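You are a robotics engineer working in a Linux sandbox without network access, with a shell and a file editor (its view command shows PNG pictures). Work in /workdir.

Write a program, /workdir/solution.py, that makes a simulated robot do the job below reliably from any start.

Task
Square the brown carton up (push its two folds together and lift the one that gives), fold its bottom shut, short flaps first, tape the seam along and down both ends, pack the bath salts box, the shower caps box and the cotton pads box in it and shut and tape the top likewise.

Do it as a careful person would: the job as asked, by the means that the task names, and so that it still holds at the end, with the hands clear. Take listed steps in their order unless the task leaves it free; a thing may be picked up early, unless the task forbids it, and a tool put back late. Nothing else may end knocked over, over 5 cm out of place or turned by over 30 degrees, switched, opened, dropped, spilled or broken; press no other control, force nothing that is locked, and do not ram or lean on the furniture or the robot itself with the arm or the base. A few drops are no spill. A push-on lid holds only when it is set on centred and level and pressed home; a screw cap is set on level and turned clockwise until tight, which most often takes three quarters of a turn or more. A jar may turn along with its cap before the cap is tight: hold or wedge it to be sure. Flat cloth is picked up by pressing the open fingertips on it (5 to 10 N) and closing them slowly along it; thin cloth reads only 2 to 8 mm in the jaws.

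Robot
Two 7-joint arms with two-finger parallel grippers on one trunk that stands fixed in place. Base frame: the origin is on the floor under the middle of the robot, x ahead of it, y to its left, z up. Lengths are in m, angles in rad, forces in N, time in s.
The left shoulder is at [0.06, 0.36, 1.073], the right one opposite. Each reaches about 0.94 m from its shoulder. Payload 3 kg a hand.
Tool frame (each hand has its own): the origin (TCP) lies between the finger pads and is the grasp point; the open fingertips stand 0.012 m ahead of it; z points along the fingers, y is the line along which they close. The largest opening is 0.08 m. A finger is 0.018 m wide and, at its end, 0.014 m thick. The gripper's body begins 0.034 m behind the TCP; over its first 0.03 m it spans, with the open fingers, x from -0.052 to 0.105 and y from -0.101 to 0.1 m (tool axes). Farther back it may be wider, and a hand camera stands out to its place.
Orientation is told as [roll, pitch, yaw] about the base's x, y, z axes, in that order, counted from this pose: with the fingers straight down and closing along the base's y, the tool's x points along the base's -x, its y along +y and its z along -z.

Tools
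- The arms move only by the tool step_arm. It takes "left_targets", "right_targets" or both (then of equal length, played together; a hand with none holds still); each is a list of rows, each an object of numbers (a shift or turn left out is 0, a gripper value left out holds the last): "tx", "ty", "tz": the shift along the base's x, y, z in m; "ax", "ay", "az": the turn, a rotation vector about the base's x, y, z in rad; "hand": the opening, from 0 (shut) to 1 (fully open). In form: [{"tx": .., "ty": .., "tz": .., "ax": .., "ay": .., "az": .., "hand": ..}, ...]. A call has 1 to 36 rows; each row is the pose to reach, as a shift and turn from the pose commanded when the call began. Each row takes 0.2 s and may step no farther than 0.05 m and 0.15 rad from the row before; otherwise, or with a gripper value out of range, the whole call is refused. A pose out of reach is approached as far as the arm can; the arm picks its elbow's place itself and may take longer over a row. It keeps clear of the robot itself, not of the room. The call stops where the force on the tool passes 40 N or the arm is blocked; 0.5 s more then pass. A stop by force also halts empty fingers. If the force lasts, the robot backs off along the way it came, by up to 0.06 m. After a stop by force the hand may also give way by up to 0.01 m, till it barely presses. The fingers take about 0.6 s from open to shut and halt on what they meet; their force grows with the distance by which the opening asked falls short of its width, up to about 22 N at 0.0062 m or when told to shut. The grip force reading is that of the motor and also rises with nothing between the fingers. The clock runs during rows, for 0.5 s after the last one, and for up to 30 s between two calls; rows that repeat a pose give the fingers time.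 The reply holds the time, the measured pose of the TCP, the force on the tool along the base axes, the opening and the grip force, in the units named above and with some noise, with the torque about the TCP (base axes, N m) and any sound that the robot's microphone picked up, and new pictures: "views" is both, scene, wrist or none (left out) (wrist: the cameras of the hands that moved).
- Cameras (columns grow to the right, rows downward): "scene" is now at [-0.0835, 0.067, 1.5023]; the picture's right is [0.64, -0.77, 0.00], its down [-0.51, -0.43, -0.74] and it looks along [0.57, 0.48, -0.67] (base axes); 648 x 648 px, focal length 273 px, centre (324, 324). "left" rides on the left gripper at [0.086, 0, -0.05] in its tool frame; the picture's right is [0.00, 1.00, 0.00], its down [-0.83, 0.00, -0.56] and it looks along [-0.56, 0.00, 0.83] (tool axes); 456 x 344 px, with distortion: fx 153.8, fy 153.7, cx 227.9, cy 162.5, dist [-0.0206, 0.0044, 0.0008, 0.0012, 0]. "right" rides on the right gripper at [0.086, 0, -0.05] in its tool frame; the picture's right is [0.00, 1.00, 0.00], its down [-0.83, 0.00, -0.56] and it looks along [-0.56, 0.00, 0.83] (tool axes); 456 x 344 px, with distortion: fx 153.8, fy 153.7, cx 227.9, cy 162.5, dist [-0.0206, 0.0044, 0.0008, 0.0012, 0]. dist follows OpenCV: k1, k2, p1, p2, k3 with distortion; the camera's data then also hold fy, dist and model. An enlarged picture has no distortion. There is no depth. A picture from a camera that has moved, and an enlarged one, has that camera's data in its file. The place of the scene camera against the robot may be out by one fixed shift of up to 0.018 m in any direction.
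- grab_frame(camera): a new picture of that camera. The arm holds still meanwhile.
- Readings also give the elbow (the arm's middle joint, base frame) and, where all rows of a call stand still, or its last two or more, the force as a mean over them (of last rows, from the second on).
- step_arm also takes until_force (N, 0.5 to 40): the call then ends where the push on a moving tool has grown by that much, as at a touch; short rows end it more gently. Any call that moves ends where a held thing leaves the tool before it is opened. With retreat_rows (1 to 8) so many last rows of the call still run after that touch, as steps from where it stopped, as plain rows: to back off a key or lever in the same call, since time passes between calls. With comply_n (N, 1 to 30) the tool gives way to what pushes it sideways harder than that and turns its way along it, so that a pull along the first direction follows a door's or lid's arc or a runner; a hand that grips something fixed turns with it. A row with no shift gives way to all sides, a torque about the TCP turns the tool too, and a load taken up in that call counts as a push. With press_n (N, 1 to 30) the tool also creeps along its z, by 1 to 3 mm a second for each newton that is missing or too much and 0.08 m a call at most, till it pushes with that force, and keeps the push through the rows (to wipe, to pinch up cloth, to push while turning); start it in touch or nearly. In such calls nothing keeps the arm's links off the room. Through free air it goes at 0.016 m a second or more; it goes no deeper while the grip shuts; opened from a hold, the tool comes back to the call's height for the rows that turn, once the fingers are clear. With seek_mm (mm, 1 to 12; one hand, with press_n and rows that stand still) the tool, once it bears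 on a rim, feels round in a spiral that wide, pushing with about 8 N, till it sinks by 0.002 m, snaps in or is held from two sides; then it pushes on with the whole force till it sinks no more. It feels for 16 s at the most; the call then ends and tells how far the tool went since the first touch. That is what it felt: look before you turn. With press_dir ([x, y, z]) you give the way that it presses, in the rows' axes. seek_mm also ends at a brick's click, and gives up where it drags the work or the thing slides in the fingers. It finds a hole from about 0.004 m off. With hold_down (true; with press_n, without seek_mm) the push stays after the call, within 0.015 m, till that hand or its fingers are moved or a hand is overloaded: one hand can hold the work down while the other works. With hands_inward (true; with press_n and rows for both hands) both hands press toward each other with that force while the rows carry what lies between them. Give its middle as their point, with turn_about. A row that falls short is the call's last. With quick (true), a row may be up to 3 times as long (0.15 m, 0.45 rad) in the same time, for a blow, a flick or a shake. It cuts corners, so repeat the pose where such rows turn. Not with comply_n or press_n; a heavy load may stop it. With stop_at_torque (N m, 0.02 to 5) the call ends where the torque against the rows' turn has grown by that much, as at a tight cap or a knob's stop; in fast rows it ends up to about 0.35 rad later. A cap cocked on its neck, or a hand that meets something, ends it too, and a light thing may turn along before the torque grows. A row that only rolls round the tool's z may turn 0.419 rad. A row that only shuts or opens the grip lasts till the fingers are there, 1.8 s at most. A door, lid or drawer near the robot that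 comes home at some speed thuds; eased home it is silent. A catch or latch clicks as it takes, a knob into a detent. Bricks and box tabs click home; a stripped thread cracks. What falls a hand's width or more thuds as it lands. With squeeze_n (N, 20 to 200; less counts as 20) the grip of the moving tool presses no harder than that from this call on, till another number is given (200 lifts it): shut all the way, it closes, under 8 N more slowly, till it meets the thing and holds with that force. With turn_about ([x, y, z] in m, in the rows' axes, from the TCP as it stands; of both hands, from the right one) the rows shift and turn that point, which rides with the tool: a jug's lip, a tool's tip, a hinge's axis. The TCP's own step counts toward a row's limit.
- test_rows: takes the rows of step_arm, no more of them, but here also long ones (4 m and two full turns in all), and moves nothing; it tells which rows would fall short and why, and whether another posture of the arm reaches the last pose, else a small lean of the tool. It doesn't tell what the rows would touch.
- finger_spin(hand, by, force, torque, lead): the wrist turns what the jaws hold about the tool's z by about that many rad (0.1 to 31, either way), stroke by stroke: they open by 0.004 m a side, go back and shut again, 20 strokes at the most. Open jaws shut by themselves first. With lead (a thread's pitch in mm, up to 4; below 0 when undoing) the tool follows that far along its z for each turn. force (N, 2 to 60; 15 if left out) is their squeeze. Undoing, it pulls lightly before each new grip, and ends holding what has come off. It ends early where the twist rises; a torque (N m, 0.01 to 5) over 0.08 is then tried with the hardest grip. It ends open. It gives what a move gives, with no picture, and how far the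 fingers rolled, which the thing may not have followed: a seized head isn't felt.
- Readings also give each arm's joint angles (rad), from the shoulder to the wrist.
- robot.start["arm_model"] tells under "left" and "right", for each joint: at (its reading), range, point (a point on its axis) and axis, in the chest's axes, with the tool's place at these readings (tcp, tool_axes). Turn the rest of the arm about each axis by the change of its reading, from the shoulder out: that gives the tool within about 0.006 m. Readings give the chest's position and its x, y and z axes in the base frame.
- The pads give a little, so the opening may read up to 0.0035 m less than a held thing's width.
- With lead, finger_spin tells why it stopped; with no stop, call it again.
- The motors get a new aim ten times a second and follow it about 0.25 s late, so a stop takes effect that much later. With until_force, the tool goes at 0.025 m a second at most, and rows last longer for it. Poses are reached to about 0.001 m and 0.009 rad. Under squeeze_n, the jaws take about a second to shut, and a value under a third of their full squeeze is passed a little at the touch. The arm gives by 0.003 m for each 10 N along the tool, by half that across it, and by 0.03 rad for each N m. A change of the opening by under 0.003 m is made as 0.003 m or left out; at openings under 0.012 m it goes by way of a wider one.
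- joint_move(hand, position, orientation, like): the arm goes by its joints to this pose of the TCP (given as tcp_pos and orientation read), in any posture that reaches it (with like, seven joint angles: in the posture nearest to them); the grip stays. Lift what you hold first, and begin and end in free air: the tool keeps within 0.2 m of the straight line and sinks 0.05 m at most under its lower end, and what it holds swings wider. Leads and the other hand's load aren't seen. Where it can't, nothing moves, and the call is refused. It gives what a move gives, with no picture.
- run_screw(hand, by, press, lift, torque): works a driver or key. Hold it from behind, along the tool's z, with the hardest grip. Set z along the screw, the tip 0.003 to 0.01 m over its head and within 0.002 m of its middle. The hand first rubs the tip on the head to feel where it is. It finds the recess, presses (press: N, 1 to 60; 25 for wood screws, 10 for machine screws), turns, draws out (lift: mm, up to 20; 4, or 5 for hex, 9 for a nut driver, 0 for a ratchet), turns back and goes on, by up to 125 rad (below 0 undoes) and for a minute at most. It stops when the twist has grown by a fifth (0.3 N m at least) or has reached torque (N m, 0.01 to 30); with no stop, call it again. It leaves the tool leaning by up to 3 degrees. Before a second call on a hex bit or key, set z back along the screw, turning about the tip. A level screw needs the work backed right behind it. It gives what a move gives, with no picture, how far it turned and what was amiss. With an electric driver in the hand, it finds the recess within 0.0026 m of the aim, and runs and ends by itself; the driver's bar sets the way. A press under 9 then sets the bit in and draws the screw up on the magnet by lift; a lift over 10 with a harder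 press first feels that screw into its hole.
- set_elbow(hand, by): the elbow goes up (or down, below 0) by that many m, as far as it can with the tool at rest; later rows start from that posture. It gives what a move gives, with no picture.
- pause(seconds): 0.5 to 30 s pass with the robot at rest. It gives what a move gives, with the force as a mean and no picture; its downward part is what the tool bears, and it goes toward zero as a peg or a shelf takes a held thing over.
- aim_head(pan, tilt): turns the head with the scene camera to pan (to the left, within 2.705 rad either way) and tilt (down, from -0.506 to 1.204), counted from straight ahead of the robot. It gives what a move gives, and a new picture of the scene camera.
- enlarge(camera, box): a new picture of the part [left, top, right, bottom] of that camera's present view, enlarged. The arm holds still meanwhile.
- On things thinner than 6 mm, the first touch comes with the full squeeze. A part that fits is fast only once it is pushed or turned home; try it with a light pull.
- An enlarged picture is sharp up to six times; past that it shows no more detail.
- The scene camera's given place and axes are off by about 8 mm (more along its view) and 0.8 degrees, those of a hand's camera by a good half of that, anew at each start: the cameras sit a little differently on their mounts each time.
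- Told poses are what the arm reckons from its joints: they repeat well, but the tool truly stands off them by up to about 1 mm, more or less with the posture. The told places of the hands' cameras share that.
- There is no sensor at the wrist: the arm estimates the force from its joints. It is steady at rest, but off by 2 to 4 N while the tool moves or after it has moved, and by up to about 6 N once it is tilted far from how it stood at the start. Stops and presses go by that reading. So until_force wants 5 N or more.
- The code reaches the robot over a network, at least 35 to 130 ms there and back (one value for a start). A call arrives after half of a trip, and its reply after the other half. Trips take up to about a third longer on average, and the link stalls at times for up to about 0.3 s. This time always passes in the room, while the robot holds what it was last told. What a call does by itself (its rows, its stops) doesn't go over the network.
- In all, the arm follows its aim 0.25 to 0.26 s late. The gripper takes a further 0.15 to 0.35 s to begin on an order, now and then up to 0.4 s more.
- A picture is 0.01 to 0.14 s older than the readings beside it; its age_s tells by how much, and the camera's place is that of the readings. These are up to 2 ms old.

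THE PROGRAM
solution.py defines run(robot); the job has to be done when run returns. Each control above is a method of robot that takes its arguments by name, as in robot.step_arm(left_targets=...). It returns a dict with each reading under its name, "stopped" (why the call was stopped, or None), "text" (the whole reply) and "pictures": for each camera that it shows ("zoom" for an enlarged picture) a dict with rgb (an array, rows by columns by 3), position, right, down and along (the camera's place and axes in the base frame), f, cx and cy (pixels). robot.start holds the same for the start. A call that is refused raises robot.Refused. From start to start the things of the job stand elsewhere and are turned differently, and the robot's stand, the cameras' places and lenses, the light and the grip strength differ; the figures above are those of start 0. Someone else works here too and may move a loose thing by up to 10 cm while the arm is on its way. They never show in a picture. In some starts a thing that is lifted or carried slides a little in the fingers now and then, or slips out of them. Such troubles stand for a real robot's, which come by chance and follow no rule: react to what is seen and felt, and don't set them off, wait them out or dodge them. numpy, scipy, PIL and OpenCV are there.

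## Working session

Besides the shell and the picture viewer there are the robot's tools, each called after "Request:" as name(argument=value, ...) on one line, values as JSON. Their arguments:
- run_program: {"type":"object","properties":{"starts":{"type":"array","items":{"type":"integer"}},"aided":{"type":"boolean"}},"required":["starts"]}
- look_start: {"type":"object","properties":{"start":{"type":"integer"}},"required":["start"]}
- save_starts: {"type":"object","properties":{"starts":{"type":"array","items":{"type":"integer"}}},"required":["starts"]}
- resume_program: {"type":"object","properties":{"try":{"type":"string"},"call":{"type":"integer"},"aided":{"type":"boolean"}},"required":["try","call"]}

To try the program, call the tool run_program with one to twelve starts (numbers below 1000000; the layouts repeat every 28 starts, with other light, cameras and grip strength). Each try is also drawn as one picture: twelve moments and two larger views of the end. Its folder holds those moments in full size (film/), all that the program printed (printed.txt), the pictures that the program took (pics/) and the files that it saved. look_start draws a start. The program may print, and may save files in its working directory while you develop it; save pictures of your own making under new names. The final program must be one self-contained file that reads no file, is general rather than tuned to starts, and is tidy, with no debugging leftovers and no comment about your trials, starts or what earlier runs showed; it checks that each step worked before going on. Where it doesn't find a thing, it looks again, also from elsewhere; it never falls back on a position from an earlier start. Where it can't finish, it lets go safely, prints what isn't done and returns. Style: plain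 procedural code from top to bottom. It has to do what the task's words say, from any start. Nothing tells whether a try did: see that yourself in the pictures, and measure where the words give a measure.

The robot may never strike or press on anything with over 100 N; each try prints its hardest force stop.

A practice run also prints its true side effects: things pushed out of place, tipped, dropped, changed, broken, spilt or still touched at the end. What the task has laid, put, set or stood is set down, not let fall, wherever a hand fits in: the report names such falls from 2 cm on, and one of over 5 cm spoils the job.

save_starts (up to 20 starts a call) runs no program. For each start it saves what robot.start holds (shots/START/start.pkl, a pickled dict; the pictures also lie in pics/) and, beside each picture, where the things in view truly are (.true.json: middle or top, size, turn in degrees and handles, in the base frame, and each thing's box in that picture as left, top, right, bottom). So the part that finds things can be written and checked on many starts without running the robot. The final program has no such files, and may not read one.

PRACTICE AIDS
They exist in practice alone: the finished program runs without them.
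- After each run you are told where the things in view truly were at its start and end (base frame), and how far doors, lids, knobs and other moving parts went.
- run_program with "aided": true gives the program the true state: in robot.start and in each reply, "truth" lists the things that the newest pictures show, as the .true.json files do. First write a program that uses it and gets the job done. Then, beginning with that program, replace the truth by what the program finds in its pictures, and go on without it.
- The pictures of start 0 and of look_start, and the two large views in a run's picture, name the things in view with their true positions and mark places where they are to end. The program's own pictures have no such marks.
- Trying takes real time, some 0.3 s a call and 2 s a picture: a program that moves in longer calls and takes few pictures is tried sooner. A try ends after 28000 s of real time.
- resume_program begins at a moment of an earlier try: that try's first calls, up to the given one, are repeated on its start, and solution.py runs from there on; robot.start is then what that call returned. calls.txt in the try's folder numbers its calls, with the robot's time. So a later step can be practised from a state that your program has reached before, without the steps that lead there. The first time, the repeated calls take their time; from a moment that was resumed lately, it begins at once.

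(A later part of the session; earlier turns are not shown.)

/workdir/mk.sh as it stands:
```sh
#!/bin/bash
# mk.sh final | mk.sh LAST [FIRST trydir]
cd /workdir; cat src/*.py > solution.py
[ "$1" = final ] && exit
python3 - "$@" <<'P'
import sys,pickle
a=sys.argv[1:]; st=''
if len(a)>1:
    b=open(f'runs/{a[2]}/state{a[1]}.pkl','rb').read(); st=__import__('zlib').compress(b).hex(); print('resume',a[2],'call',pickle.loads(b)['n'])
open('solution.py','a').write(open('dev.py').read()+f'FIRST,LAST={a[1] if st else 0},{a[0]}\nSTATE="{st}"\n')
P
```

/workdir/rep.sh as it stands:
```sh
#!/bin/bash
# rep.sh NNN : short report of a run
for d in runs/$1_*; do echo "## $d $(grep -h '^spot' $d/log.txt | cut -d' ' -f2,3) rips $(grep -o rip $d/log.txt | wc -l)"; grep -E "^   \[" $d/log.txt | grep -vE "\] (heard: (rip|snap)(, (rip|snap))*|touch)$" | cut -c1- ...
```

View /workdir/runs/060_start39/film.png

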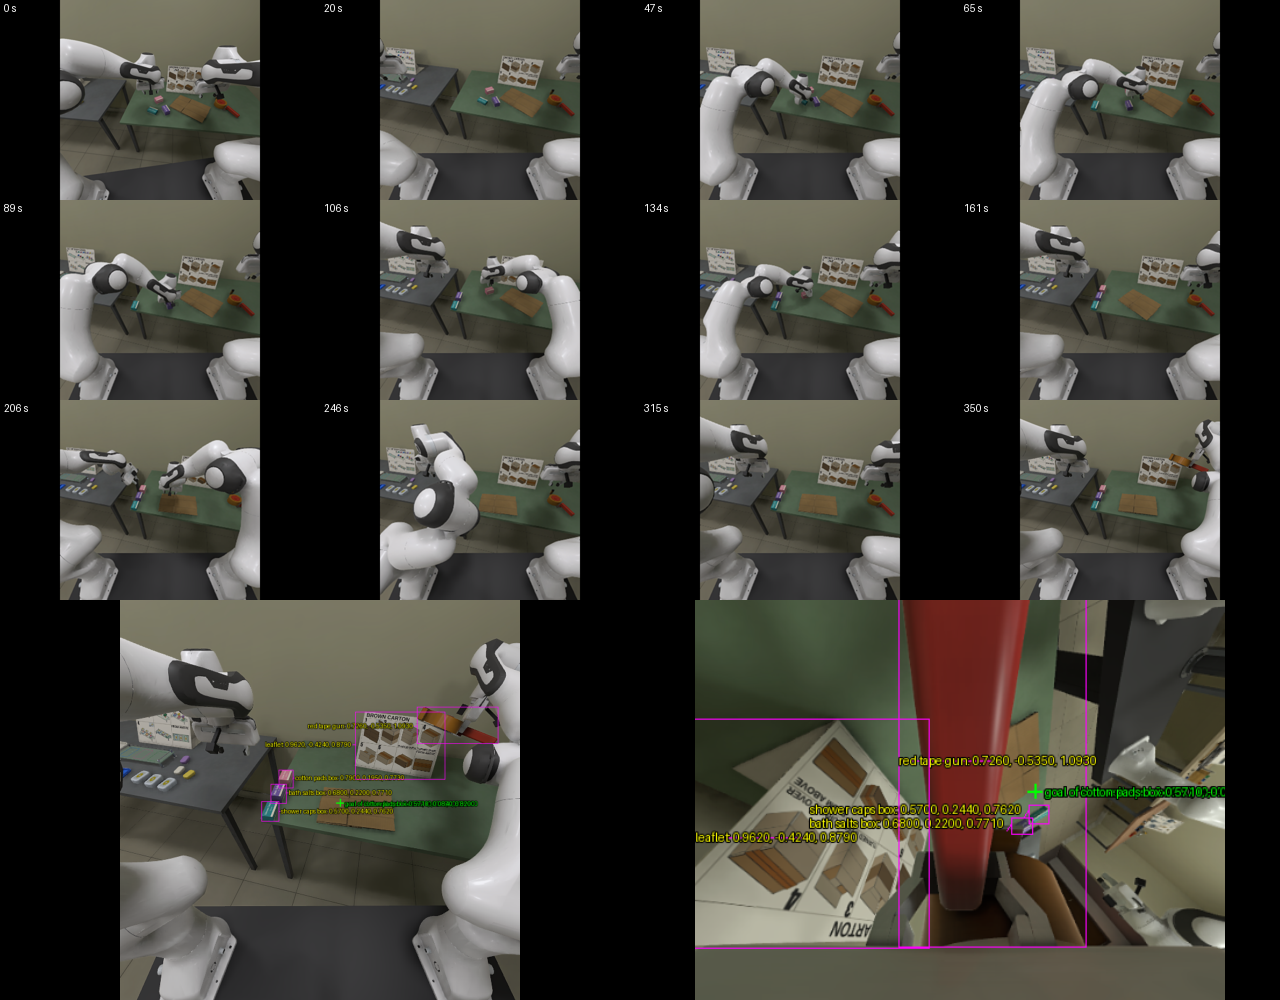

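```bash
cd /workdir && grep -c . runs/0[45]*/trace.txt >/dev/null; for d in runs/04[89]_* runs/05[0-9]_*; do n=$(grep -c open_blank $d/trace.txt); [ "$n" != 11 -a "$n" != 0 ] && echo $d $n; done; ./mk.sh 6 6 059_start39
```

```text
runs/048_start4 23
runs/050_start2 19
runs/052_start1
runs/053_start1
runs/054_start1
resume 059_start39 call 118grep: runs/052_start1/trace.txt: No such file or directory
grep: runs/053_start1/trace.txt: No such file or directory
grep: runs/054_start1/trace.txt: No such file or directory
```

Request:
resume_program(try="059_start39", call=118, aided=true)

```text
start 39: the program ran to its end; ended at 256 s after 26 calls; force stops 0; side effects: none; picture: runs/065_start39/film.png
truly, at the start (base frame, m): bath salts box middle [0.608, -0.138, 0.771], turned 16.0 degrees; brown carton inside top [0.656, -0.31, 0.82], turned -135.0 degrees; shower caps box middle [0.623, -0.012, 0.762], turned 57.0 degrees; cotton pads box middle [0.763, -0.087, 0.773], turned -67.0 degrees; brown carton back bottom flap middle [0.528, -0.38, 0.757], turned to 0.0 degrees (shut 90.0, open 0.0); brown carton right bottom flap middle [0.506, -0.407, 0.75], turned to -0.0 degrees (shut 90.0, open 0.0); brown carton left bottom flap middle [0.654, -0.258, 0.754], turned to 0.0 degrees (shut 90.0, open 0.0); brown carton back wall middle [0.587, -0.439, 0.757], turned to 178.0 degrees (shut 90.0, open 0.0); brown carton front bottom flap middle [0.626, -0.28, 0.748], turned to 0.0 degrees (shut 90.0, open 0.0); brown carton left wall middle [0.71, -0.315, 0.754], turned to 2.0 degrees (shut 90.0, open 0.0); brown carton back top flap middle [0.647, -0.498, 0.757], turned to 0.0 degrees (shut 90.0, open 0.0)
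truly, at the end (base frame, m): brown carton middle [0.622, -0.104, 0.748], turned -98.0 degrees; bath salts box middle [0.68, 0.22, 0.771], turned -8.0 degrees; brown carton inside top [0.58, -0.098, 0.82], turned -98.0 degrees; shower caps box middle [0.57, 0.244, 0.762], turned -8.0 degrees; cotton pads box middle [0.79, 0.195, 0.773], turned -8.0 degrees; brown carton right bottom flap middle [0.528, -0.199, 0.82], turned to -0.0 degrees (shut 90.0, open 0.0); brown carton right wall middle [0.607, -0.21, 0.82], turned to 89.6 degrees (shut 90.0, open 0.0); brown carton left bottom flap middle [0.558, 0.013, 0.82], turned to 0.2 degrees (shut 90.0, open 0.0); brown carton back bottom flap middle [0.539, -0.093, 0.892], turned to 0.0 degrees (shut 90.0, open 0.0); brown carton left wall middle [0.637, 0.002, 0.82], turned to 89.6 degrees (shut 90.0, open 0.0); brown carton right top flap middle [0.686, -0.221, 0.82], turned to -0.1 degrees (shut 90.0, open 0.0); brown carton back wall middle [0.622, -0.104, 0.892], turned to 90.4 degrees (shut 90.0, open 0.0); red tape gun middle [0.588, -0.716, 0.775], turned 13.0 degrees
truly, parts that move: brown carton back bottom flap turns from 90 (shut) to 0 (open) degrees: 0 at the start, 0 to 0 on the way, 0 at the end; brown carton right bottom flap turns from 90 (shut) to 0 (open) degrees: -0 at the start, -0 to -0 on the way, -0 at the end; brown carton left bottom flap turns from 90 (shut) to 0 (open) degrees: 0 at the start, 0 to 0.2 on the way, 0.2 at the end; brown carton back wall turns from 90 (shut) to 0 (open) degrees: 178 at the start, 46.7 to 178 on the way, 90.4 at the end; brown carton front bottom flap turns from 90 (shut) to 0 (open) degrees: 0 at the start, 0 to 0.1 on the way, 0.1 at the end; brown carton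 left wall turns from 90 (shut) to 0 (open) degrees: 2 at the start, 2 to 133.3 on the way, 89.6 at the end; brown carton back top flap turns from 90 (shut) to 0 (open) degrees: 0 at the start, 0 to 0.5 on the way, 0.5 at the end; brown carton left top flap turns from 90 (shut) to 0 (open) degrees: 0 at the start, 0 to 0 on the way, 0 at the end
```

```bash
cd /workdir && cut -c1-150 runs/065_start39/log.txt; cut -c1-105 runs/065_start39/trace.txt | head -30; echo; grep open_blank runs/050_start2/trace.txt | cut -c1-105
```

```text
== 6 square the carton up @118 t177
   [121] touch
124 carton (604,-155) 81 q0.94 err(2,0) 1.0 z0.2
130 carton (614,-172) 83 q0.94 err(1,0) 1.0 z0.2
144 CARTON (623,-104) -98 q0.98 [90.] err(1,0) 0.0 w90 b:0,0,0,0 t:0,0,0,0
== END @144 t256 w90 b:0,0,0,0 t:0,0,0,0
119 open_blank:811 L(642,22,821) f(1,-2,0) o79.6/0 R(591,-320,834) f(0,0,4) o80.0/0 w178 b:0,0,0,0 t:0,-,
120 open_blank:812 L(642,22,822) f(0,-2,0) o31.6/0 R(591,-319,834) f(0,0,4) o80.0/0 w178 b:0,0,0,0 t:0,-,
121 open_blank:813 L(641,21,766) f(1,-1,1) o31.5/0 R(590,-320,778) f(0,0,3) o80.0/0 w178 b:0,0,0,0 t:0,-,
122 withdraw:247 L(548,307,1098) f(1,0,0) o31.6/0 R(442,-446,1099) f(3,0,3) o80.0/0 w178 b:0,0,0,0 t:0,-,
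125 centre_blank:781 L(618,-57,784) f(1,0,0) o39.6/0 R(588,-253,787) f(2,0,3) o40.0/0 w178 b:0,0,0,0 t:0,
126 centre_blank:781 L(619,-56,768) f(-2,2,10) o39.6/0 R(588,-254,771) f(-2,-3,14) o40.3/1 w178 b:0,0,0,0
127 centre_blank:781 L(626,-72,768) f(1,5,9) o39.6/0 R(600,-271,771) f(-4,-3,14) o40.3/1 w178 b:0,0,0,0 t
128 centre_blank:781 L(624,-72,794) f(0,0,0) o39.6/0 R(600,-271,797) f(0,0,2) o40.0/0 w178 b:0,0,0,0 t:0,
129 withdraw:247 L(548,307,1098) f(0,-2,0) o39.6/0 R(442,-446,1098) f(0,0,3) o40.0/0 w178 b:0,0,0,0 t:0,-
131 open_blank:811 L(641,22,821) f(1,0,1) o79.6/0 R(591,-319,833) f(1,0,3) o80.0/0 w178 b:0,0,0,0 t:0,-,0
132 open_blank:812 L(641,22,821) f(1,-1,1) o31.8/0 R(591,-319,833) f(1,0,2) o80.0/0 w178 b:0,0,0,0 t:0,-,
133 open_blank:813 L(641,22,762) f(1,-1,0) o31.8/0 R(591,-320,773) f(2,1,3) o80.0/0 w178 b:0,0,0,0 t:0,-,
134 open_blank:816 L(641,11,760) f(3,27,6) o31.9/0 R(595,-306,773) f(-4,-29,3) o80.1/1 w178 b:0,0,0,0 t:0
135 open_blank:820 L(639,14,760) f(1,3,0) o31.8/0 R(598,-273,856) f(1,-7,5) o80.0/0 w140 b:0,0,0,0 t:0,-,
136 open_blank:824 L(640,18,761) f(1,5,-8) o31.8/0 R(613,-178,905) f(-6,-3,27) o80.0/0 w93 b:0,0,0,0 t:0,
137 open_blank:827 L(642,33,763) f(1,0,0) o31.8/0 R(617,-150,903) f(-1,1,22) o80.0/0 w84 b:0,0,0,0 t:0,-,
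138 open_blank:828 L(668,217,963) f(2,-2,0) o31.8/0 R(617,-150,903) f(-1,1,22) o80.0/0 w84 b:0,0,0,0 t:0,
139 open_blank:829 L(668,216,963) f(1,-1,0) o31.8/0 R(627,-76,869) f(2,2,6) o79.9/0 w47 b:0,0,0,0 t:0,-,0
140 open_blank:830 L(668,216,963) f(1,0,0) o31.8/0 R(627,-76,868) f(1,2,6) o79.9/0 w47 b:0,0,0,0 t:0,-,0,
141 open_blank:831 L(668,216,962) f(1,-1,0) o31.8/0 R(610,-190,932) f(0,1,2) o80.0/0 w90 b:0,0,0,0 t:0,-,
142 withdraw:247 L(547,307,1097) f(2,-2,1) o31.8/0 R(442,-446,1099) f(1,0,2) o80.0/0 w90 b:0,0,0,0 t:0,-,

159 open_blank:748 L(637,20,810) f(0,0,0) o80.1/0 R(592,-322,826) f(1,-2,2) o80.1/0 w178 b:0,0,0,0 t:0,-,
160 open_blank:749 L(637,20,809) f(0,0,-2) o31.9/0 R(592,-322,826) f(0,-2,2) o80.1/0 w178 b:0,0,0,0 t:0,-
161 open_blank:750 L(638,19,750) f(0,0,2) o31.9/0 R(593,-322,766) f(-1,-1,2) o80.1/0 w178 b:0,0,0,0 t:0,-
162 open_blank:752 L(636,-4,750) f(0,6,3) o31.9/0 R(596,-297,768) f(-2,-6,6) o80.1/0 w178 b:0,0,0,0 t:0,-
172 open_blank:748 L(640,20,810) f(0,0,0) o80.1/0 R(592,-320,827) f(-1,-3,0) o80.1/0 w178 b:0,0,0,0 t:0,-
173 open_blank:749 L(640,21,809) f(0,0,0) o31.9/0 R(592,-320,827) f(-1,-2,0) o80.1/0 w178 b:0,0,0,0 t:0,-
174 open_blank:750 L(639,20,749) f(0,0,2) o31.9/0 R(592,-320,767) f(-1,-2,1) o80.1/0 w178 b:0,0,0,0 t:0,-
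175 open_blank:752 L(636,-5,750) f(0,4,2) o31.9/0 R(595,-295,768) f(-1,-5,4) o80.1/0 w178 b:0,0,0,0 t:0,-
185 open_blank:748 L(638,20,809) f(0,-1,0) o80.1/0 R(590,-321,825) f(0,-1,2) o80.1/0 w178 b:0,0,0,0 t:0,-
186 open_blank:749 L(638,20,809) f(-1,-1,0) o31.9/0 R(590,-321,825) f(0,-1,2) o80.1/0 w178 b:0,0,0,0 t:0,
187 open_blank:750 L(638,20,749) f(1,1,-1) o31.9/0 R(591,-321,765) f(0,0,0) o80.1/0 w178 b:0,0,0,0 t:0,-,
188 open_blank:752 L(640,8,750) f(3,27,5) o31.9/0 R(594,-308,765) f(-4,-29,1) o80.1/0 w178 b:0,0,0,0 t:0,
189 open_blank:756 L(637,11,750) f(0,3,0) o31.9/0 R(597,-274,848) f(1,-6,1) o80.1/0 w139 b:0,0,0,0 t:0,-,
190 open_blank:760 L(638,15,751) f(0,3,-4) o31.9/0 R(611,-180,895) f(-5,-4,19) o80.1/0 w92 b:0,0,0,0 t:0,
191 open_blank:763 L(639,31,753) f(0,-1,1) o31.9/0 R(615,-152,892) f(-1,-1,14) o80.1/0 w84 b:0,0,0,0 t:0,
192 open_blank:764 L(664,214,953) f(0,0,-2) o31.9/0 R(615,-152,892) f(0,-1,13) o80.1/0 w84 b:0,0,0,0 t:0,
193 open_blank:765 L(665,214,953) f(0,0,-2) o31.9/0 R(624,-77,861) f(0,-2,3) o79.9/0 w49 b:0,0,0,0 t:0,-,
194 open_blank:766 L(665,214,953) f(0,0,-2) o31.9/0 R(623,-77,861) f(0,-1,3) o79.9/0 w49 b:0,0,0,0 t:0,-,
195 open_blank:767 L(665,214,953) f(0,0,-2) o31.9/0 R(608,-193,924) f(1,-1,0) o80.1/0 w93 b:0,0,0,0 t:0,-
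```

```bash
cd /workdir; ./mk.sh 14
```

```text
(no output)
```

Request:
run_program(starts=[35,37,39,38,41,48,30,29,33,40], aided=true)

```text
start 35: the program ran to its end; ended at 452 s after 230 calls; force stops 0; side effects: none; picture: runs/066_start35/film.png
truly, at the start (base frame, m): brown carton middle [0.651, -0.204, 0.737], turned -128.0 degrees; bath salts box middle [0.763, 0.105, 0.761], turned -169.0 degrees; brown carton inside top [0.618, -0.178, 0.809], turned -128.0 degrees; shower caps box middle [0.54, 0.036, 0.752], turned -78.0 degrees; cotton pads box middle [0.686, -0.025, 0.763], turned -30.0 degrees; brown carton back bottom flap middle [0.499, -0.262, 0.746], turned to 0.0 degrees (shut 90.0, open 0.0); brown carton back wall middle [0.564, -0.314, 0.746], turned to 178.0 degrees (shut 90.0, open 0.0); brown carton back top flap middle [0.63, -0.366, 0.746], turned to 0.0 degrees (shut 90.0, open 0.0); brown carton front bottom flap middle [0.586, -0.152, 0.737], turned to 0.0 degrees (shut 90.0, open 0.0); brown carton left bottom flap middle [0.611, -0.127, 0.744], turned to 0.0 degrees (shut 90.0, open 0.0); brown carton left wall middle [0.673, -0.177, 0.744], turned to 2.0 degrees (shut 90.0, open 0.0); brown carton front top flap middle [0.717, -0.257, 0.737], turned to 0.0 degrees (shut 90.0, open 0.0); brown carton left top flap middle [0.736, -0.227, 0.744], turned to 0.0 degrees (shut 90.0, open 0.0); red tape gun middle [0.727, -0.582, 0.765], turned 7.0 degrees
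truly, at the end (base frame, m): brown carton middle [0.633, -0.072, 0.785], turned 179.0 degrees; bath salts box middle [0.66, 0.12, 0.761], turned -152.0 degrees; brown carton inside top [0.634, 0.0, 0.743], turned 179.0 degrees; shower caps box middle [0.53, 0.4, 0.752], turned 0.0 degrees; cotton pads box middle [0.574, 0.3, 0.763], turned 0.0 degrees
truly, parts that move: brown carton back bottom flap turns from 90 (shut) to 0 (open) degrees: 0 at the start, 0 to 90.4 on the way, 90.3 at the end; brown carton back wall turns from 90 (shut) to 0 (open) degrees: 178 at the start, 46.2 to 178 on the way, 92.6 at the end; brown carton back top flap turns from 90 (shut) to 0 (open) degrees: 0 at the start, -88.6 to 1.3 on the way, -46 at the end; brown carton front bottom flap turns from 90 (shut) to 0 (open) degrees: 0 at the start, -0.5 to 90.5 on the way, 90.4 at the end; brown carton left bottom flap turns from 90 (shut) to 0 (open) degrees: 0 at the start, 0 to 160.4 on the way, 94.4 at the end; brown carton left wall turns from 90 (shut) to 0 (open) degrees: 2 at the start, 2 to 133.8 on the way, 87.4 at the end; brown carton front top flap turns from 90 (shut) to 0 (open) degrees: 0 at the start, -88.2 to 1.7 on the way, -46.7 at the end; brown carton left top flap turns from 90 (shut) to 0 (open) degrees: 0 at the start, 0 to 0 on the way, -0 at the end

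start 37: the program ran to its end; ended at 726 s after 345 calls; force stops 0; side effects: none; picture: runs/066_start37/film.png
truly, at the start (base frame, m): bath salts box middle [0.504, 0.248, 0.763], turned -14.0 degrees; brown carton inside top [0.679, 0.119, 0.812], turned -85.0 degrees; shower caps box middle [0.565, 0.379, 0.754], turned 73.0 degrees; cotton pads box middle [0.725, 0.338, 0.765], turned -99.0 degrees; brown carton back bottom flap middle [0.649, -0.024, 0.749], turned to 0.0 degrees (shut 90.0, open 0.0); brown carton left bottom flap middle [0.638, 0.151, 0.746], turned to 0.0 degrees (shut 90.0, open 0.0); brown carton front bottom flap middle [0.637, 0.115, 0.74], turned to 0.0 degrees (shut 90.0, open 0.0)
truly, at the end (base frame, m): brown carton middle [0.621, 0.049, 0.788], turned 180.0 degrees; bath salts box middle [0.671, 0.122, 0.77], turned -2.0 degrees; brown carton inside top [0.622, 0.121, 0.746], turned 180.0 degrees; shower caps box middle [0.671, 0.122, 0.811], turned 179.0 degrees; cotton pads box middle [0.571, 0.121, 0.772], turned 179.0 degrees; red tape gun middle [0.735, -0.295, 0.767], turned 34.0 degrees; brown carton front top flap middle [0.621, 0.085, 0.836], turned to 90.3 degrees (shut 90.0, open 0.0); brown carton back top flap middle [0.615, 0.157, 0.836], turned to 90.3 degrees (shut 90.0, open 0.0)
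truly, parts that move: brown carton back bottom flap turns from 90 (shut) to 0 (open) degrees: 0 at the start, 0 to 90.4 on the way, 90 at the end; brown carton left bottom flap turns from 90 (shut) to 0 (open) degrees: 0 at the start, 0 to 159.6 on the way, 89.7 at the end; brown carton front bottom flap turns from 90 (shut) to 0 (open) degrees: 0 at the start, -0.4 to 90.5 on the way, 90 at the end; brown carton left wall turns from 90 (shut) to 0 (open) degrees: 2 at the start, 2 to 132.3 on the way, 87.3 at the end; brown carton left top flap turns from 90 (shut) to 0 (open) degrees: 0 at the start, 0 to 93.4 on the way, 90 at the end; brown carton back wall turns from 90 (shut) to 0 (open) degrees: 178 at the start, 47.7 to 178 on the way, 92.7 at the end; brown carton back top flap turns from 90 (shut) to 0 (open) degrees: 0 at the start, -88.7 to 90.3 on the way, 90.3 at the end; brown carton front top flap turns from 90 (shut) to 0 (open) degrees: 0 at the start, -87.9 to 90.3 on the way, 90.3 at the end

start 39: the program ran to its end; ended at 801 s after 366 calls; force stops 0; side effects: none; picture: runs/066_start39/film.png
truly, at the start (base frame, m): bath salts box middle [0.608, -0.138, 0.771], turned 16.0 degrees; brown carton inside top [0.656, -0.31, 0.82], turned -135.0 degrees; shower caps box middle [0.623, -0.012, 0.762], turned 57.0 degrees; cotton pads box middle [0.763, -0.087, 0.773], turned -67.0 degrees; brown carton back bottom flap middle [0.528, -0.38, 0.757], turned to 0.0 degrees (shut 90.0, open 0.0); brown carton right bottom flap middle [0.506, -0.407, 0.75], turned to -0.0 degrees (shut 90.0, open 0.0); brown carton left bottom flap middle [0.654, -0.258, 0.754], turned to 0.0 degrees (shut 90.0, open 0.0); brown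 carton back wall middle [0.587, -0.439, 0.757], turned to 178.0 degrees (shut 90.0, open 0.0); brown carton front bottom flap middle [0.626, -0.28, 0.748], turned to 0.0 degrees (shut 90.0, open 0.0); brown carton left wall middle [0.71, -0.315, 0.754], turned to 2.0 degrees (shut 90.0, open 0.0); brown carton back top flap middle [0.647, -0.498, 0.757], turned to 0.0 degrees (shut 90.0, open 0.0)
truly, at the end (base frame, m): brown carton middle [0.625, -0.014, 0.796], turned 2.0 degrees; bath salts box middle [0.68, -0.086, 0.778], turned 2.0 degrees; brown carton inside top [0.628, -0.086, 0.754], turned 2.0 degrees; shower caps box middle [0.68, -0.085, 0.819], turned 2.0 degrees; cotton pads box middle [0.58, -0.092, 0.78], turned -177.0 degrees; brown carton front top flap middle [0.626, -0.05, 0.844], turned to 90.1 degrees (shut 90.0, open 0.0); red tape gun middle [0.585, -0.712, 0.775], turned 13.0 degrees
truly, parts that move: brown carton back bottom flap turns from 90 (shut) to 0 (open) degrees: 0 at the start, 0 to 90.4 on the way, 90 at the end; brown carton right bottom flap turns from 90 (shut) to 0 (open) degrees: -0 at the start, -0 to 157.5 on the way, 89.7 at the end; brown carton left bottom flap turns from 90 (shut) to 0 (open) degrees: 0 at the start, 0 to 153.9 on the way, 89.7 at the end; brown carton back wall turns from 90 (shut) to 0 (open) degrees: 178 at the start, 46.8 to 178 on the way, 90.9 at the end; brown carton front bottom flap turns from 90 (shut) to 0 (open) degrees: 0 at the start, -0.2 to 90.5 on the way, 90 at the end; brown carton left wall turns from 90 (shut) to 0 (open) degrees: 2 at the start, 2 to 133.2 on the way, 89.1 at the end; brown carton back top flap turns from 90 (shut) to 0 (open) degrees: 0 at the start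, -88 to 90.2 on the way, 90.2 at the end; brown carton left top flap turns from 90 (shut) to 0 (open) degrees: 0 at the start, 0 to 116.3 on the way, 89.8 at the end

start 38: the program ran to its end; ended at 703 s after 334 calls; force stops 0; side effects: none; picture: runs/066_start38/film.png
truly, at the start (base frame, m): brown carton middle [0.609, -0.102, 0.737], turned -110.0 degrees; bath salts box middle [0.546, 0.114, 0.76], turned -6.0 degrees; brown carton inside top [0.569, -0.088, 0.809], turned -110.0 degrees; shower caps box middle [0.7, 0.113, 0.751], turned 104.0 degrees; cotton pads box middle [0.467, -0.004, 0.762], turned -143.0 degrees; brown carton back top flap middle [0.64, -0.262, 0.746], turned to 0.0 degrees (shut 90.0, open 0.0); brown carton back wall middle [0.561, -0.233, 0.746], turned to 178.0 degrees (shut 90.0, open 0.0); red tape gun middle [0.66, -0.457, 0.764], turned 25.0 degrees; brown carton back bottom flap middle [0.482, -0.205, 0.746], turned to 0.0 degrees (shut 90.0, open 0.0); brown carton front top flap middle [0.687, -0.13, 0.737], turned to 0.0 degrees (shut 90.0, open 0.0); brown carton left top flap middle [0.696, -0.096, 0.743], turned to 0.0 degrees (shut 90.0, open 0.0); brown carton left wall middle [0.62, -0.069, 0.743], turned to 2.0 degrees (shut 90.0, open 0.0); brown carton front bottom flap middle [0.53, -0.073, 0.737], turned to 0.0 degrees (shut 90.0, open 0.0); brown carton left bottom flap middle [0.545, -0.042, 0.743], turned to 0.0 degrees (shut 90.0, open 0.0)
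truly, at the end (base frame, m): brown carton middle [0.634, -0.072, 0.785], turned 180.0 degrees; bath salts box middle [0.684, -0.002, 0.767], turned -1.0 degrees; brown carton inside top [0.635, 0.0, 0.743], turned 180.0 degrees; shower caps box middle [0.682, -0.002, 0.808], turned 180.0 degrees; cotton pads box middle [0.583, -0.002, 0.769], turned 0.0 degrees; red tape gun middle [0.657, -0.453, 0.764], turned 26.0 degrees; brown carton back top flap middle [0.629, 0.036, 0.833], turned to 90.2 degrees (shut 90.0, open 0.0); brown carton front top flap middle [0.635, -0.036, 0.833], turned to 90.3 degrees (shut 90.0, open 0.0)
truly, parts that move: brown carton back top flap turns from 90 (shut) to 0 (open) degrees: 0 at the start, -88.1 to 90.2 on the way, 90.2 at the end; brown carton back wall turns from 90 (shut) to 0 (open) degrees: 178 at the start, 47.1 to 178 on the way, 92.8 at the end; brown carton back bottom flap turns from 90 (shut) to 0 (open) degrees: 0 at the start, 0 to 90.4 on the way, 90 at the end; brown carton front top flap turns from 90 (shut) to 0 (open) degrees: 0 at the start, -88 to 90.3 on the way, 90.3 at the end; brown carton left top flap turns from 90 (shut) to 0 (open) degrees: 0 at the start, 0 to 93.4 on the way, 89.9 at the end; brown carton left wall turns from 90 (shut) to 0 (open) degrees: 2 at the start, 2 to 132.9 on the way, 87.2 at the end; brown carton front bottom flap turns from 90 (shut) to 0 (open) degrees: 0 at the start, -0.5 to 90.4 on the way, 90 at the end; brown carton left bottom flap turns from 90 (shut) to 0 (open) degrees: 0 at the start, 0 to 154.6 on the way, 89.7 at the end

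start 41: the program ran to its end; ended at 782 s after 357 calls; force stops 0; side effects: none; picture: runs/066_start41/film.png
truly, at the start (base frame, m): brown carton middle [0.657, -0.141, 0.739], turned -77.0 degrees; bath salts box middle [0.578, 0.057, 0.762], turned -108.0 degrees; brown carton inside top [0.616, -0.151, 0.811], turned -77.0 degrees; shower caps box middle [0.668, 0.213, 0.753], turned -118.0 degrees; cotton pads box middle [0.684, 0.069, 0.764], turned 17.0 degrees; brown carton back bottom flap middle [0.608, -0.297, 0.748], turned to 0.0 degrees (shut 90.0, open 0.0); brown carton front bottom flap middle [0.576, -0.161, 0.739], turned to 0.0 degrees (shut 90.0, open 0.0); brown carton left bottom flap middle [0.571, -0.126, 0.745], turned to 0.0 degrees (shut 90.0, open 0.0); brown carton back wall middle [0.69, -0.277, 0.748], turned to 178.0 degrees (shut 90.0, open 0.0); brown carton left wall middle [0.649, -0.107, 0.745], turned to 2.0 degrees (shut 90.0, open 0.0); brown carton back top flap middle [0.771, -0.258, 0.748], turned to 0.0 degrees (shut 90.0, open 0.0); brown carton front top flap middle [0.739, -0.122, 0.739], turned to 0.0 degrees (shut 90.0, open 0.0); brown carton left top flap middle [0.727, -0.088, 0.745], turned to 0.0 degrees (shut 90.0, open 0.0); red tape gun middle [0.762, -0.513, 0.766], turned 34.0 degrees
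truly, at the end (base frame, m): brown carton middle [0.635, -0.071, 0.787], turned 180.0 degrees; bath salts box middle [0.682, -0.001, 0.769], turned -1.0 degrees; brown carton inside top [0.635, 0.001, 0.745], turned 180.0 degrees; shower caps box middle [0.684, 0.0, 0.81], turned -1.0 degrees; cotton pads box middle [0.589, -0.004, 0.771], turned -176.0 degrees; red tape gun middle [0.758, -0.51, 0.766], turned 33.0 degrees; brown carton back top flap middle [0.629, 0.037, 0.835], turned to 90.3 degrees (shut 90.0, open 0.0); brown carton front top flap middle [0.635, -0.035, 0.835], turned to 90.3 degrees (shut 90.0, open 0.0); brown carton back wall middle [0.629, 0.072, 0.787], turned to 92.7 degrees (shut 90.0, open 0.0)
truly, parts that move: brown carton back bottom flap turns from 90 (shut) to 0 (open) degrees: 0 at the start, 0 to 90.4 on the way, 90 at the end; brown carton front bottom flap turns from 90 (shut) to 0 (open) degrees: 0 at the start, -0.3 to 90.5 on the way, 90 at the end; brown carton left bottom flap turns from 90 (shut) to 0 (open) degrees: 0 at the start, 0 to 155.3 on the way, 89.7 at the end; brown carton back wall turns from 90 (shut) to 0 (open) degrees: 178 at the start, 46.9 to 178 on the way, 92.7 at the end; brown carton left wall turns from 90 (shut) to 0 (open) degrees: 2 at the start, 2 to 133.1 on the way, 87.3 at the end; brown carton back top flap turns from 90 (shut) to 0 (open) degrees: 0 at the start, -88.5 to 90.3 on the way, 90.3 at the end; brown carton front top flap turns from 90 (shut) to 0 (open) degrees: 0 at the start, -88.4 to 90.3 on the way, 90.3 at the end; brown carton left top flap turns from 90 (shut) to 0 (open) degrees: 0 at the start, 0 to 93.4 on the way, 90 at the end

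start 48: the program ran to its end; ended at 746 s after 350 calls; force stops 0; side effects: none; picture: runs/066_start48/film.png
truly, at the start (base frame, m): bath salts box middle [0.674, 0.093, 0.767], turned -123.0 degrees; brown carton inside top [0.667, -0.116, 0.816], turned -96.0 degrees; shower caps box middle [0.708, 0.252, 0.758], turned 159.0 degrees; cotton pads box middle [0.86, 0.141, 0.769], turned 135.0 degrees; brown carton back bottom flap middle [0.612, -0.251, 0.753], turned to 0.0 degrees (shut 90.0, open 0.0); brown carton front bottom flap middle [0.626, -0.112, 0.744], turned to 0.0 degrees (shut 90.0, open 0.0); brown carton left bottom flap middle [0.633, -0.078, 0.75], turned to 0.0 degrees (shut 90.0, open 0.0); brown carton back wall middle [0.695, -0.26, 0.753], turned to 178.0 degrees (shut 90.0, open 0.0); brown carton left wall middle [0.713, -0.086, 0.75], turned to 2.0 degrees (shut 90.0, open 0.0); brown carton back top flap middle [0.779, -0.268, 0.753], turned to 0.0 degrees (shut 90.0, open 0.0); brown carton front top flap middle [0.793, -0.129, 0.744], turned to 0.0 degrees (shut 90.0, open 0.0); brown carton left top flap middle [0.792, -0.093, 0.75], turned to 0.0 degrees (shut 90.0, open 0.0)
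truly, at the end (base frame, m): brown carton middle [0.633, -0.071, 0.792], turned 179.0 degrees; bath salts box middle [0.683, -0.002, 0.774], turned 180.0 degrees; brown carton inside top [0.634, 0.0, 0.75], turned 179.0 degrees; shower caps box middle [0.681, -0.002, 0.815], turned 180.0 degrees; cotton pads box middle [0.583, -0.004, 0.776], turned -2.0 degrees; red tape gun middle [0.74, -0.502, 0.771], turned 34.0 degrees; brown carton back top flap middle [0.627, 0.037, 0.84], turned to 90.3 degrees (shut 90.0, open 0.0); brown carton front top flap middle [0.633, -0.036, 0.84], turned to 90.3 degrees (shut 90.0, open 0.0); brown carton back wall middle [0.628, 0.072, 0.792], turned to 92.7 degrees (shut 90.0, open 0.0)
truly, parts that move: brown carton back bottom flap turns from 90 (shut) to 0 (open) degrees: 0 at the start, 0 to 90.5 on the way, 90 at the end; brown carton front bottom flap turns from 90 (shut) to 0 (open) degrees: 0 at the start, 0 to 90.4 on the way, 90 at the end; brown carton left bottom flap turns from 90 (shut) to 0 (open) degrees: 0 at the start, 0 to 152.5 on the way, 89.7 at the end; brown carton back wall turns from 90 (shut) to 0 (open) degrees: 178 at the start, 47 to 178 on the way, 92.7 at the end; brown carton left wall turns from 90 (shut) to 0 (open) degrees: 2 at the start, 2 to 133 on the way, 87.3 at the end; brown carton back top flap turns from 90 (shut) to 0 (open) degrees: 0 at the start, -87.4 to 90.3 on the way, 90.3 at the end; brown carton front top flap turns from 90 (shut) to 0 (open) degrees: 0 at the start, -88.3 to 90.3 on the way, 90.3 at the end; brown carton left top flap turns from 90 (shut) to 0 (open) degrees: 0 at the start, 0 to 93.2 on the way, 90 at the end

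start 30: the program ran to its end; ended at 841 s after 408 calls; force stops 3, the hardest at 40 N; side effects: none; picture: runs/066_start30/film.png
truly, at the start (base frame, m): brown carton middle [0.578, -0.24, 0.737], turned -95.0 degrees; bath salts box middle [0.841, -0.175, 0.76], turned -87.0 degrees; brown carton inside top [0.536, -0.236, 0.809], turned -95.0 degrees; shower caps box middle [0.742, -0.001, 0.751], turned 63.0 degrees; cotton pads box middle [0.752, -0.13, 0.762], turned 44.0 degrees; brown carton back bottom flap middle [0.482, -0.372, 0.746], turned to 0.0 degrees (shut 90.0, open 0.0); brown carton back wall middle [0.565, -0.379, 0.746], turned to 178.0 degrees (shut 90.0, open 0.0); brown carton back top flap middle [0.649, -0.387, 0.746], turned to 0.0 degrees (shut 90.0, open 0.0); brown carton left bottom flap middle [0.501, -0.198, 0.743], turned to 0.0 degrees (shut 90.0, open 0.0); brown carton front bottom flap middle [0.494, -0.233, 0.737], turned to 0.0 degrees (shut 90.0, open 0.0); brown carton left wall middle [0.581, -0.205, 0.743], turned to 2.0 degrees (shut 90.0, open 0.0); brown carton front top flap middle [0.661, -0.247, 0.737], turned to 0.0 degrees (shut 90.0, open 0.0); brown carton left top flap middle [0.66, -0.212, 0.743], turned to 0.0 degrees (shut 90.0, open 0.0); red tape gun middle [0.721, -0.742, 0.764], turned 9.0 degrees
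truly, at the end (base frame, m): brown carton middle [0.615, -0.024, 0.785], turned 5.0 degrees; brown carton inside top [0.622, -0.096, 0.743], turned 5.0 degrees; shower caps box middle [0.673, -0.092, 0.808], turned -176.0 degrees; cotton pads box middle [0.577, -0.102, 0.769], turned -176.0 degrees; brown carton front top flap middle [0.619, -0.06, 0.833], turned to 90.3 degrees (shut 90.0, open 0.0)
truly, parts that move: brown carton back bottom flap turns from 90 (shut) to 0 (open) degrees: 0 at the start, 0 to 90.6 on the way, 90.1 at the end; brown carton back wall turns from 90 (shut) to 0 (open) degrees: 178 at the start, 46.8 to 178 on the way, 90.9 at the end; brown carton back top flap turns from 90 (shut) to 0 (open) degrees: 0 at the start, -88.6 to 90.3 on the way, 90.3 at the end; brown carton left bottom flap turns from 90 (shut) to 0 (open) degrees: 0 at the start, 0 to 156.3 on the way, 89.7 at the end; brown carton front bottom flap turns from 90 (shut) to 0 (open) degrees: 0 at the start, 0 to 90.6 on the way, 90.1 at the end; brown carton left wall turns from 90 (shut) to 0 (open) degrees: 2 at the start, 2 to 133.2 on the way, 89.1 at the end; brown carton front top flap turns from 90 (shut) to 0 (open) degrees: 0 at the start, -89 to 90.3 on the way, 90.3 at the end; brown carton left top flap turns from 90 (shut) to 0 (open) degrees: 0 at the start, 0 to 116.3 on the way, 90 at the end

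start 29: the program ran to its end; ended at 880 s after 445 calls; force stops 0; side effects: none; picture: runs/066_start29/film.png
truly, at the start (base frame, m): brown carton middle [0.673, -0.214, 0.735], turned -94.0 degrees; bath salts box middle [0.505, -0.058, 0.758], turned -35.0 degrees; brown carton inside top [0.631, -0.212, 0.807], turned -94.0 degrees; shower caps box middle [0.567, 0.11, 0.749], turned 177.0 degrees; cotton pads box middle [0.749, -0.025, 0.76], turned -42.0 degrees; brown carton back bottom flap middle [0.58, -0.349, 0.744], turned to 0.0 degrees (shut 90.0, open 0.0); brown carton front bottom flap middle [0.589, -0.209, 0.735], turned to 0.0 degrees (shut 90.0, open 0.0); brown carton left bottom flap middle [0.595, -0.174, 0.742], turned to 0.0 degrees (shut 90.0, open 0.0); brown carton back wall middle [0.664, -0.354, 0.744], turned to 178.0 degrees (shut 90.0, open 0.0); brown carton left wall middle [0.675, -0.179, 0.742], turned to 2.0 degrees (shut 90.0, open 0.0); brown carton back top flap middle [0.748, -0.359, 0.744], turned to 0.0 degrees (shut 90.0, open 0.0); brown carton front top flap middle [0.756, -0.219, 0.735], turned to 0.0 degrees (shut 90.0, open 0.0); brown carton left top flap middle [0.755, -0.184, 0.742], turned to 0.0 degrees (shut 90.0, open 0.0); red tape gun middle [0.549, -0.617, 0.762], turned -11.0 degrees; leaflet middle [0.904, -0.211, 0.866], turned -95.0 degrees
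truly, at the end (base frame, m): brown carton middle [0.635, -0.073, 0.783], turned -180.0 degrees; bath salts box middle [0.685, -0.003, 0.766], turned -1.0 degrees; brown carton inside top [0.635, -0.001, 0.741], turned -180.0 degrees; shower caps box middle [0.682, -0.001, 0.807], turned 180.0 degrees; cotton pads box middle [0.586, -0.005, 0.768], turned 179.0 degrees; red tape gun middle [0.542, -0.622, 0.762], turned -11.0 degrees; brown carton front top flap middle [0.635, -0.037, 0.831], turned to 90.3 degrees (shut 90.0, open 0.0)
truly, parts that move: brown carton back bottom flap turns from 90 (shut) to 0 (open) degrees: 0 at the start, 0 to 90.5 on the way, 90 at the end; brown carton front bottom flap turns from 90 (shut) to 0 (open) degrees: 0 at the start, -0.3 to 90.4 on the way, 90 at the end; brown carton left bottom flap turns from 90 (shut) to 0 (open) degrees: 0 at the start, 0 to 152.2 on the way, 89.7 at the end; brown carton back wall turns from 90 (shut) to 0 (open) degrees: 178 at the start, 47 to 178 on the way, 92.7 at the end; brown carton left wall turns from 90 (shut) to 0 (open) degrees: 2 at the start, 2 to 133 on the way, 87.3 at the end; brown carton back top flap turns from 90 (shut) to 0 (open) degrees: 0 at the start, -88.2 to 90.3 on the way, 90.3 at the end; brown carton front top flap turns from 90 (shut) to 0 (open) degrees: 0 at the start, -88.7 to 90.3 on the way, 90.3 at the end; brown carton left top flap turns from 90 (shut) to 0 (open) degrees: 0 at the start, 0 to 93.1 on the way, 90 at the end

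start 33: the program ran to its end; ended at 746 s after 346 calls; force stops 0; side effects: none; picture: runs/066_start33/film.png
truly, at the start (base frame, m): bath salts box middle [0.8, -0.072, 0.763], turned -89.0 degrees; brown carton inside top [0.542, -0.243, 0.812], turned -103.0 degrees; shower caps box middle [0.667, -0.117, 0.754], turned 165.0 degrees; cotton pads box middle [0.704, 0.034, 0.765], turned 29.0 degrees; brown carton back wall middle [0.551, -0.389, 0.749], turned to 178.0 degrees (shut 90.0, open 0.0); brown carton back bottom flap middle [0.47, -0.369, 0.749], turned to 0.0 degrees (shut 90.0, open 0.0); brown carton back top flap middle [0.633, -0.408, 0.749], turned to 0.0 degrees (shut 90.0, open 0.0); brown carton front bottom flap middle [0.502, -0.233, 0.74], turned to 0.0 degrees (shut 90.0, open 0.0); brown carton left wall middle [0.591, -0.218, 0.746], turned to 2.0 degrees (shut 90.0, open 0.0); brown carton front top flap middle [0.665, -0.271, 0.74], turned to 0.0 degrees (shut 90.0, open 0.0); brown carton left bottom flap middle [0.513, -0.2, 0.746], turned to 0.0 degrees (shut 90.0, open 0.0); brown carton left top flap middle [0.669, -0.236, 0.746], turned to 0.0 degrees (shut 90.0, open 0.0)
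truly, at the end (base frame, m): brown carton middle [0.607, -0.069, 0.788], turned 6.0 degrees; bath salts box middle [0.668, -0.138, 0.771], turned 6.0 degrees; brown carton inside top [0.615, -0.14, 0.746], turned 6.0 degrees; shower caps box middle [0.667, -0.136, 0.811], turned -174.0 degrees; cotton pads box middle [0.568, -0.149, 0.773], turned -174.0 degrees; brown carton front top flap middle [0.611, -0.104, 0.836], turned to 90.3 degrees (shut 90.0, open 0.0); brown carton left top flap middle [0.545, -0.147, 0.833], turned to 90.0 degrees (shut 90.0, open 0.0)
truly, parts that move: brown carton back wall turns from 90 (shut) to 0 (open) degrees: 178 at the start, 46.9 to 178 on the way, 91.1 at the end; brown carton back bottom flap turns from 90 (shut) to 0 (open) degrees: 0 at the start, 0 to 90.4 on the way, 90 at the end; brown carton back top flap turns from 90 (shut) to 0 (open) degrees: 0 at the start, -88.7 to 90.3 on the way, 90.3 at the end; brown carton front bottom flap turns from 90 (shut) to 0 (open) degrees: 0 at the start, 0 to 90.5 on the way, 90 at the end; brown carton left wall turns from 90 (shut) to 0 (open) degrees: 2 at the start, 2 to 133.1 on the way, 88.9 at the end; brown carton front top flap turns from 90 (shut) to 0 (open) degrees: 0 at the start, -88.1 to 90.3 on the way, 90.3 at the end; brown carton left bottom flap turns from 90 (shut) to 0 (open) degrees: 0 at the start, 0 to 154.7 on the way, 89.7 at the end; brown carton left top flap turns from 90 (shut) to 0 (open) degrees: 0 at the start, 0 to 116.3 on the way, 90 at the end

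start 40: the program ran to its end; ended at 757 s after 356 calls; force stops 0; side effects: none; picture: runs/066_start40/film.png
truly, at the start (base frame, m): brown carton middle [0.625, -0.21, 0.741], turned -95.0 degrees; bath salts box middle [0.671, 0.048, 0.764], turned 170.0 degrees; brown carton inside top [0.583, -0.206, 0.813], turned -95.0 degrees; shower caps box middle [0.756, -0.065, 0.755], turned 151.0 degrees; cotton pads box middle [0.77, 0.115, 0.766], turned -156.0 degrees; brown carton back bottom flap middle [0.53, -0.342, 0.75], turned to 0.0 degrees (shut 90.0, open 0.0); brown carton front bottom flap middle [0.541, -0.203, 0.741], turned to 0.0 degrees (shut 90.0, open 0.0); brown carton back wall middle [0.614, -0.349, 0.75], turned to 178.0 degrees (shut 90.0, open 0.0); brown carton left bottom flap middle [0.548, -0.168, 0.747], turned to 0.0 degrees (shut 90.0, open 0.0); brown carton left wall middle [0.628, -0.175, 0.747], turned to 2.0 degrees (shut 90.0, open 0.0); red tape gun middle [0.596, -0.544, 0.768], turned 19.0 degrees; brown carton back top flap middle [0.697, -0.356, 0.75], turned to 0.0 degrees (shut 90.0, open 0.0); brown carton front top flap middle [0.709, -0.217, 0.741], turned to 0.0 degrees (shut 90.0, open 0.0); brown carton left top flap middle [0.708, -0.181, 0.747], turned to 0.0 degrees (shut 90.0, open 0.0)
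truly, at the end (base frame, m): brown carton middle [0.637, -0.071, 0.789], turned -180.0 degrees; bath salts box middle [0.687, -0.002, 0.771], turned -180.0 degrees; brown carton inside top [0.637, 0.001, 0.747], turned -180.0 degrees; shower caps box middle [0.685, 0.0, 0.812], turned -180.0 degrees; cotton pads box middle [0.586, -0.004, 0.773], turned 0.0 degrees; red tape gun middle [0.6, -0.54, 0.768], turned 19.0 degrees; brown carton back top flap middle [0.63, 0.037, 0.837], turned to 90.3 degrees (shut 90.0, open 0.0); brown carton front top flap middle [0.637, -0.036, 0.837], turned to 90.3 degrees (shut 90.0, open 0.0)
truly, parts that move: brown carton back bottom flap turns from 90 (shut) to 0 (open) degrees: 0 at the start, 0 to 90.4 on the way, 90 at the end; brown carton front bottom flap turns from 90 (shut) to 0 (open) degrees: 0 at the start, -0.1 to 90.4 on the way, 90 at the end; brown carton back wall turns from 90 (shut) to 0 (open) degrees: 178 at the start, 46.8 to 178 on the way, 92.7 at the end; brown carton left bottom flap turns from 90 (shut) to 0 (open) degrees: 0 at the start, 0 to 153.4 on the way, 89.7 at the end; brown carton left wall turns from 90 (shut) to 0 (open) degrees: 2 at the start, 2 to 133.2 on the way, 87.3 at the end; brown carton back top flap turns from 90 (shut) to 0 (open) degrees: 0 at the start, -88.6 to 90.3 on the way, 90.3 at the end; brown carton front top flap turns from 90 (shut) to 0 (open) degrees: 0 at the start, -88.3 to 90.3 on the way, 90.3 at the end; brown carton left top flap turns from 90 (shut) to 0 (open) degrees: 0 at the start, 0 to 93.2 on the way, 90 at the end
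```

```bash
cd /workdir && ./rep.sh 066; grep -h "^tape " runs/066*/log.txt | awk '{printf "%s %s ",$2,$4}'
```

```text
## runs/066_start29 (630,0,733) 0 rips 25
   [227] stopped in row 5 (left hand): the held thing left the tool
   [331] stopped in row 8 (right hand): the held thing left the tool
   [362] stopped in row 5 (right hand): the held thing left the tool
   [405] heard: thud, thud / stopped in row 16 (right hand): the held thing left the tool
== END @445 t879 w93 b:89,95,90,90 t:90,90,90,90
## runs/066_start30 (622,-99,735) -9 rips 23
   [71] stopped in row 8 (left hand): the held thing left the tool
   [82] stopped in row 2 (left hand): the held thing left the tool
   [94] stopped in row 4 (left hand): the held thing left the tool
   [106] stopped in row 8 (left hand): the held thing left the tool
   [129] stopped in row 8 (right hand): the force on the tool passed its limit at 40 N
   [131] stopped in row 17 (right hand): the force on the tool passed its limit at 40 N
== END @408 t839 w91 b:89,89,90,90 t:90,87,90,90
## runs/066_start33 (614,-142,738) -13 rips 23
== END @346 t744 w91 b:89,89,90,90 t:90,87,90,90
## runs/066_start35 (630,0,735) 0 rips 14
   [46] stopped in row 2 (left hand): the held thing left the tool
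   [221] heard: thud / stopped in row 14 (left hand): the held thing left the tool
FAIL @229 Trouble('the bath salts box is not to be seen') [('pack', 1329), ('put_in', 1285), ('find_box', 420), ('find', 1426), ('find', 407)] w93 b:94,91,90,90 t:0,0,-46,-46 
## runs/066_start37 (618,120,739) 11 rips 23
   [60] stopped in row 9 (left hand): the held thing left the tool
== END @345 t724 w93 b:89,90,90,90 t:90,88,90,90
## runs/066_start38 (630,0,735) 0 rips 25
== END @334 t702 w93 b:89,90,90,90 t:89,88,90,90
## runs/066_start39 (624,-88,746) -8 rips 23
   [44] stopped in row 2 (left hand): the held thing left the tool
== END @366 t799 w91 b:89,89,90,90 t:89,87,90,90
## runs/066_start40 (630,0,739) 0 rips 25
== END @356 t756 w93 b:89,92,90,90 t:90,88,90,90
## runs/066_start41 (630,0,737) 0 rips 25
   [336] stopped in row 22 (right hand): the held thing left the tool
== END @357 t780 w93 b:89,90,90,90 t:90,88,90,90
## runs/066_start48 (630,0,742) 0 rips 27
== END @350 t744 w93 b:89,93,90,90 t:90,88,90,90
True (-2,0,2,0,26,0) True (-2,0,2,0,-2,0) True (-2,0,3,0,18,0) True (-2,0,3,0,14,0) True (-3,0,4,0,26,0) True (-2,0,4,0,25,0) True (-1,0,0,0,-6,0) True (-2,0,2,0,1,0) True (-2,0,2,0,4,0) True (-2,0,2,0,8,0) True (-2,0,1,0,1,0) True (-3,0,3,0,9,0) True (-1,0,2,0,3,0) True (-2,0,3,0,22,0) True (-1,0,11,0,250,0) True (-2,0,-1,0,-23,0) True (-3,0,1,0,-1,0) True (-2,0,2,0,2,0) True (-2,0,-1,0,-10,0) 
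```

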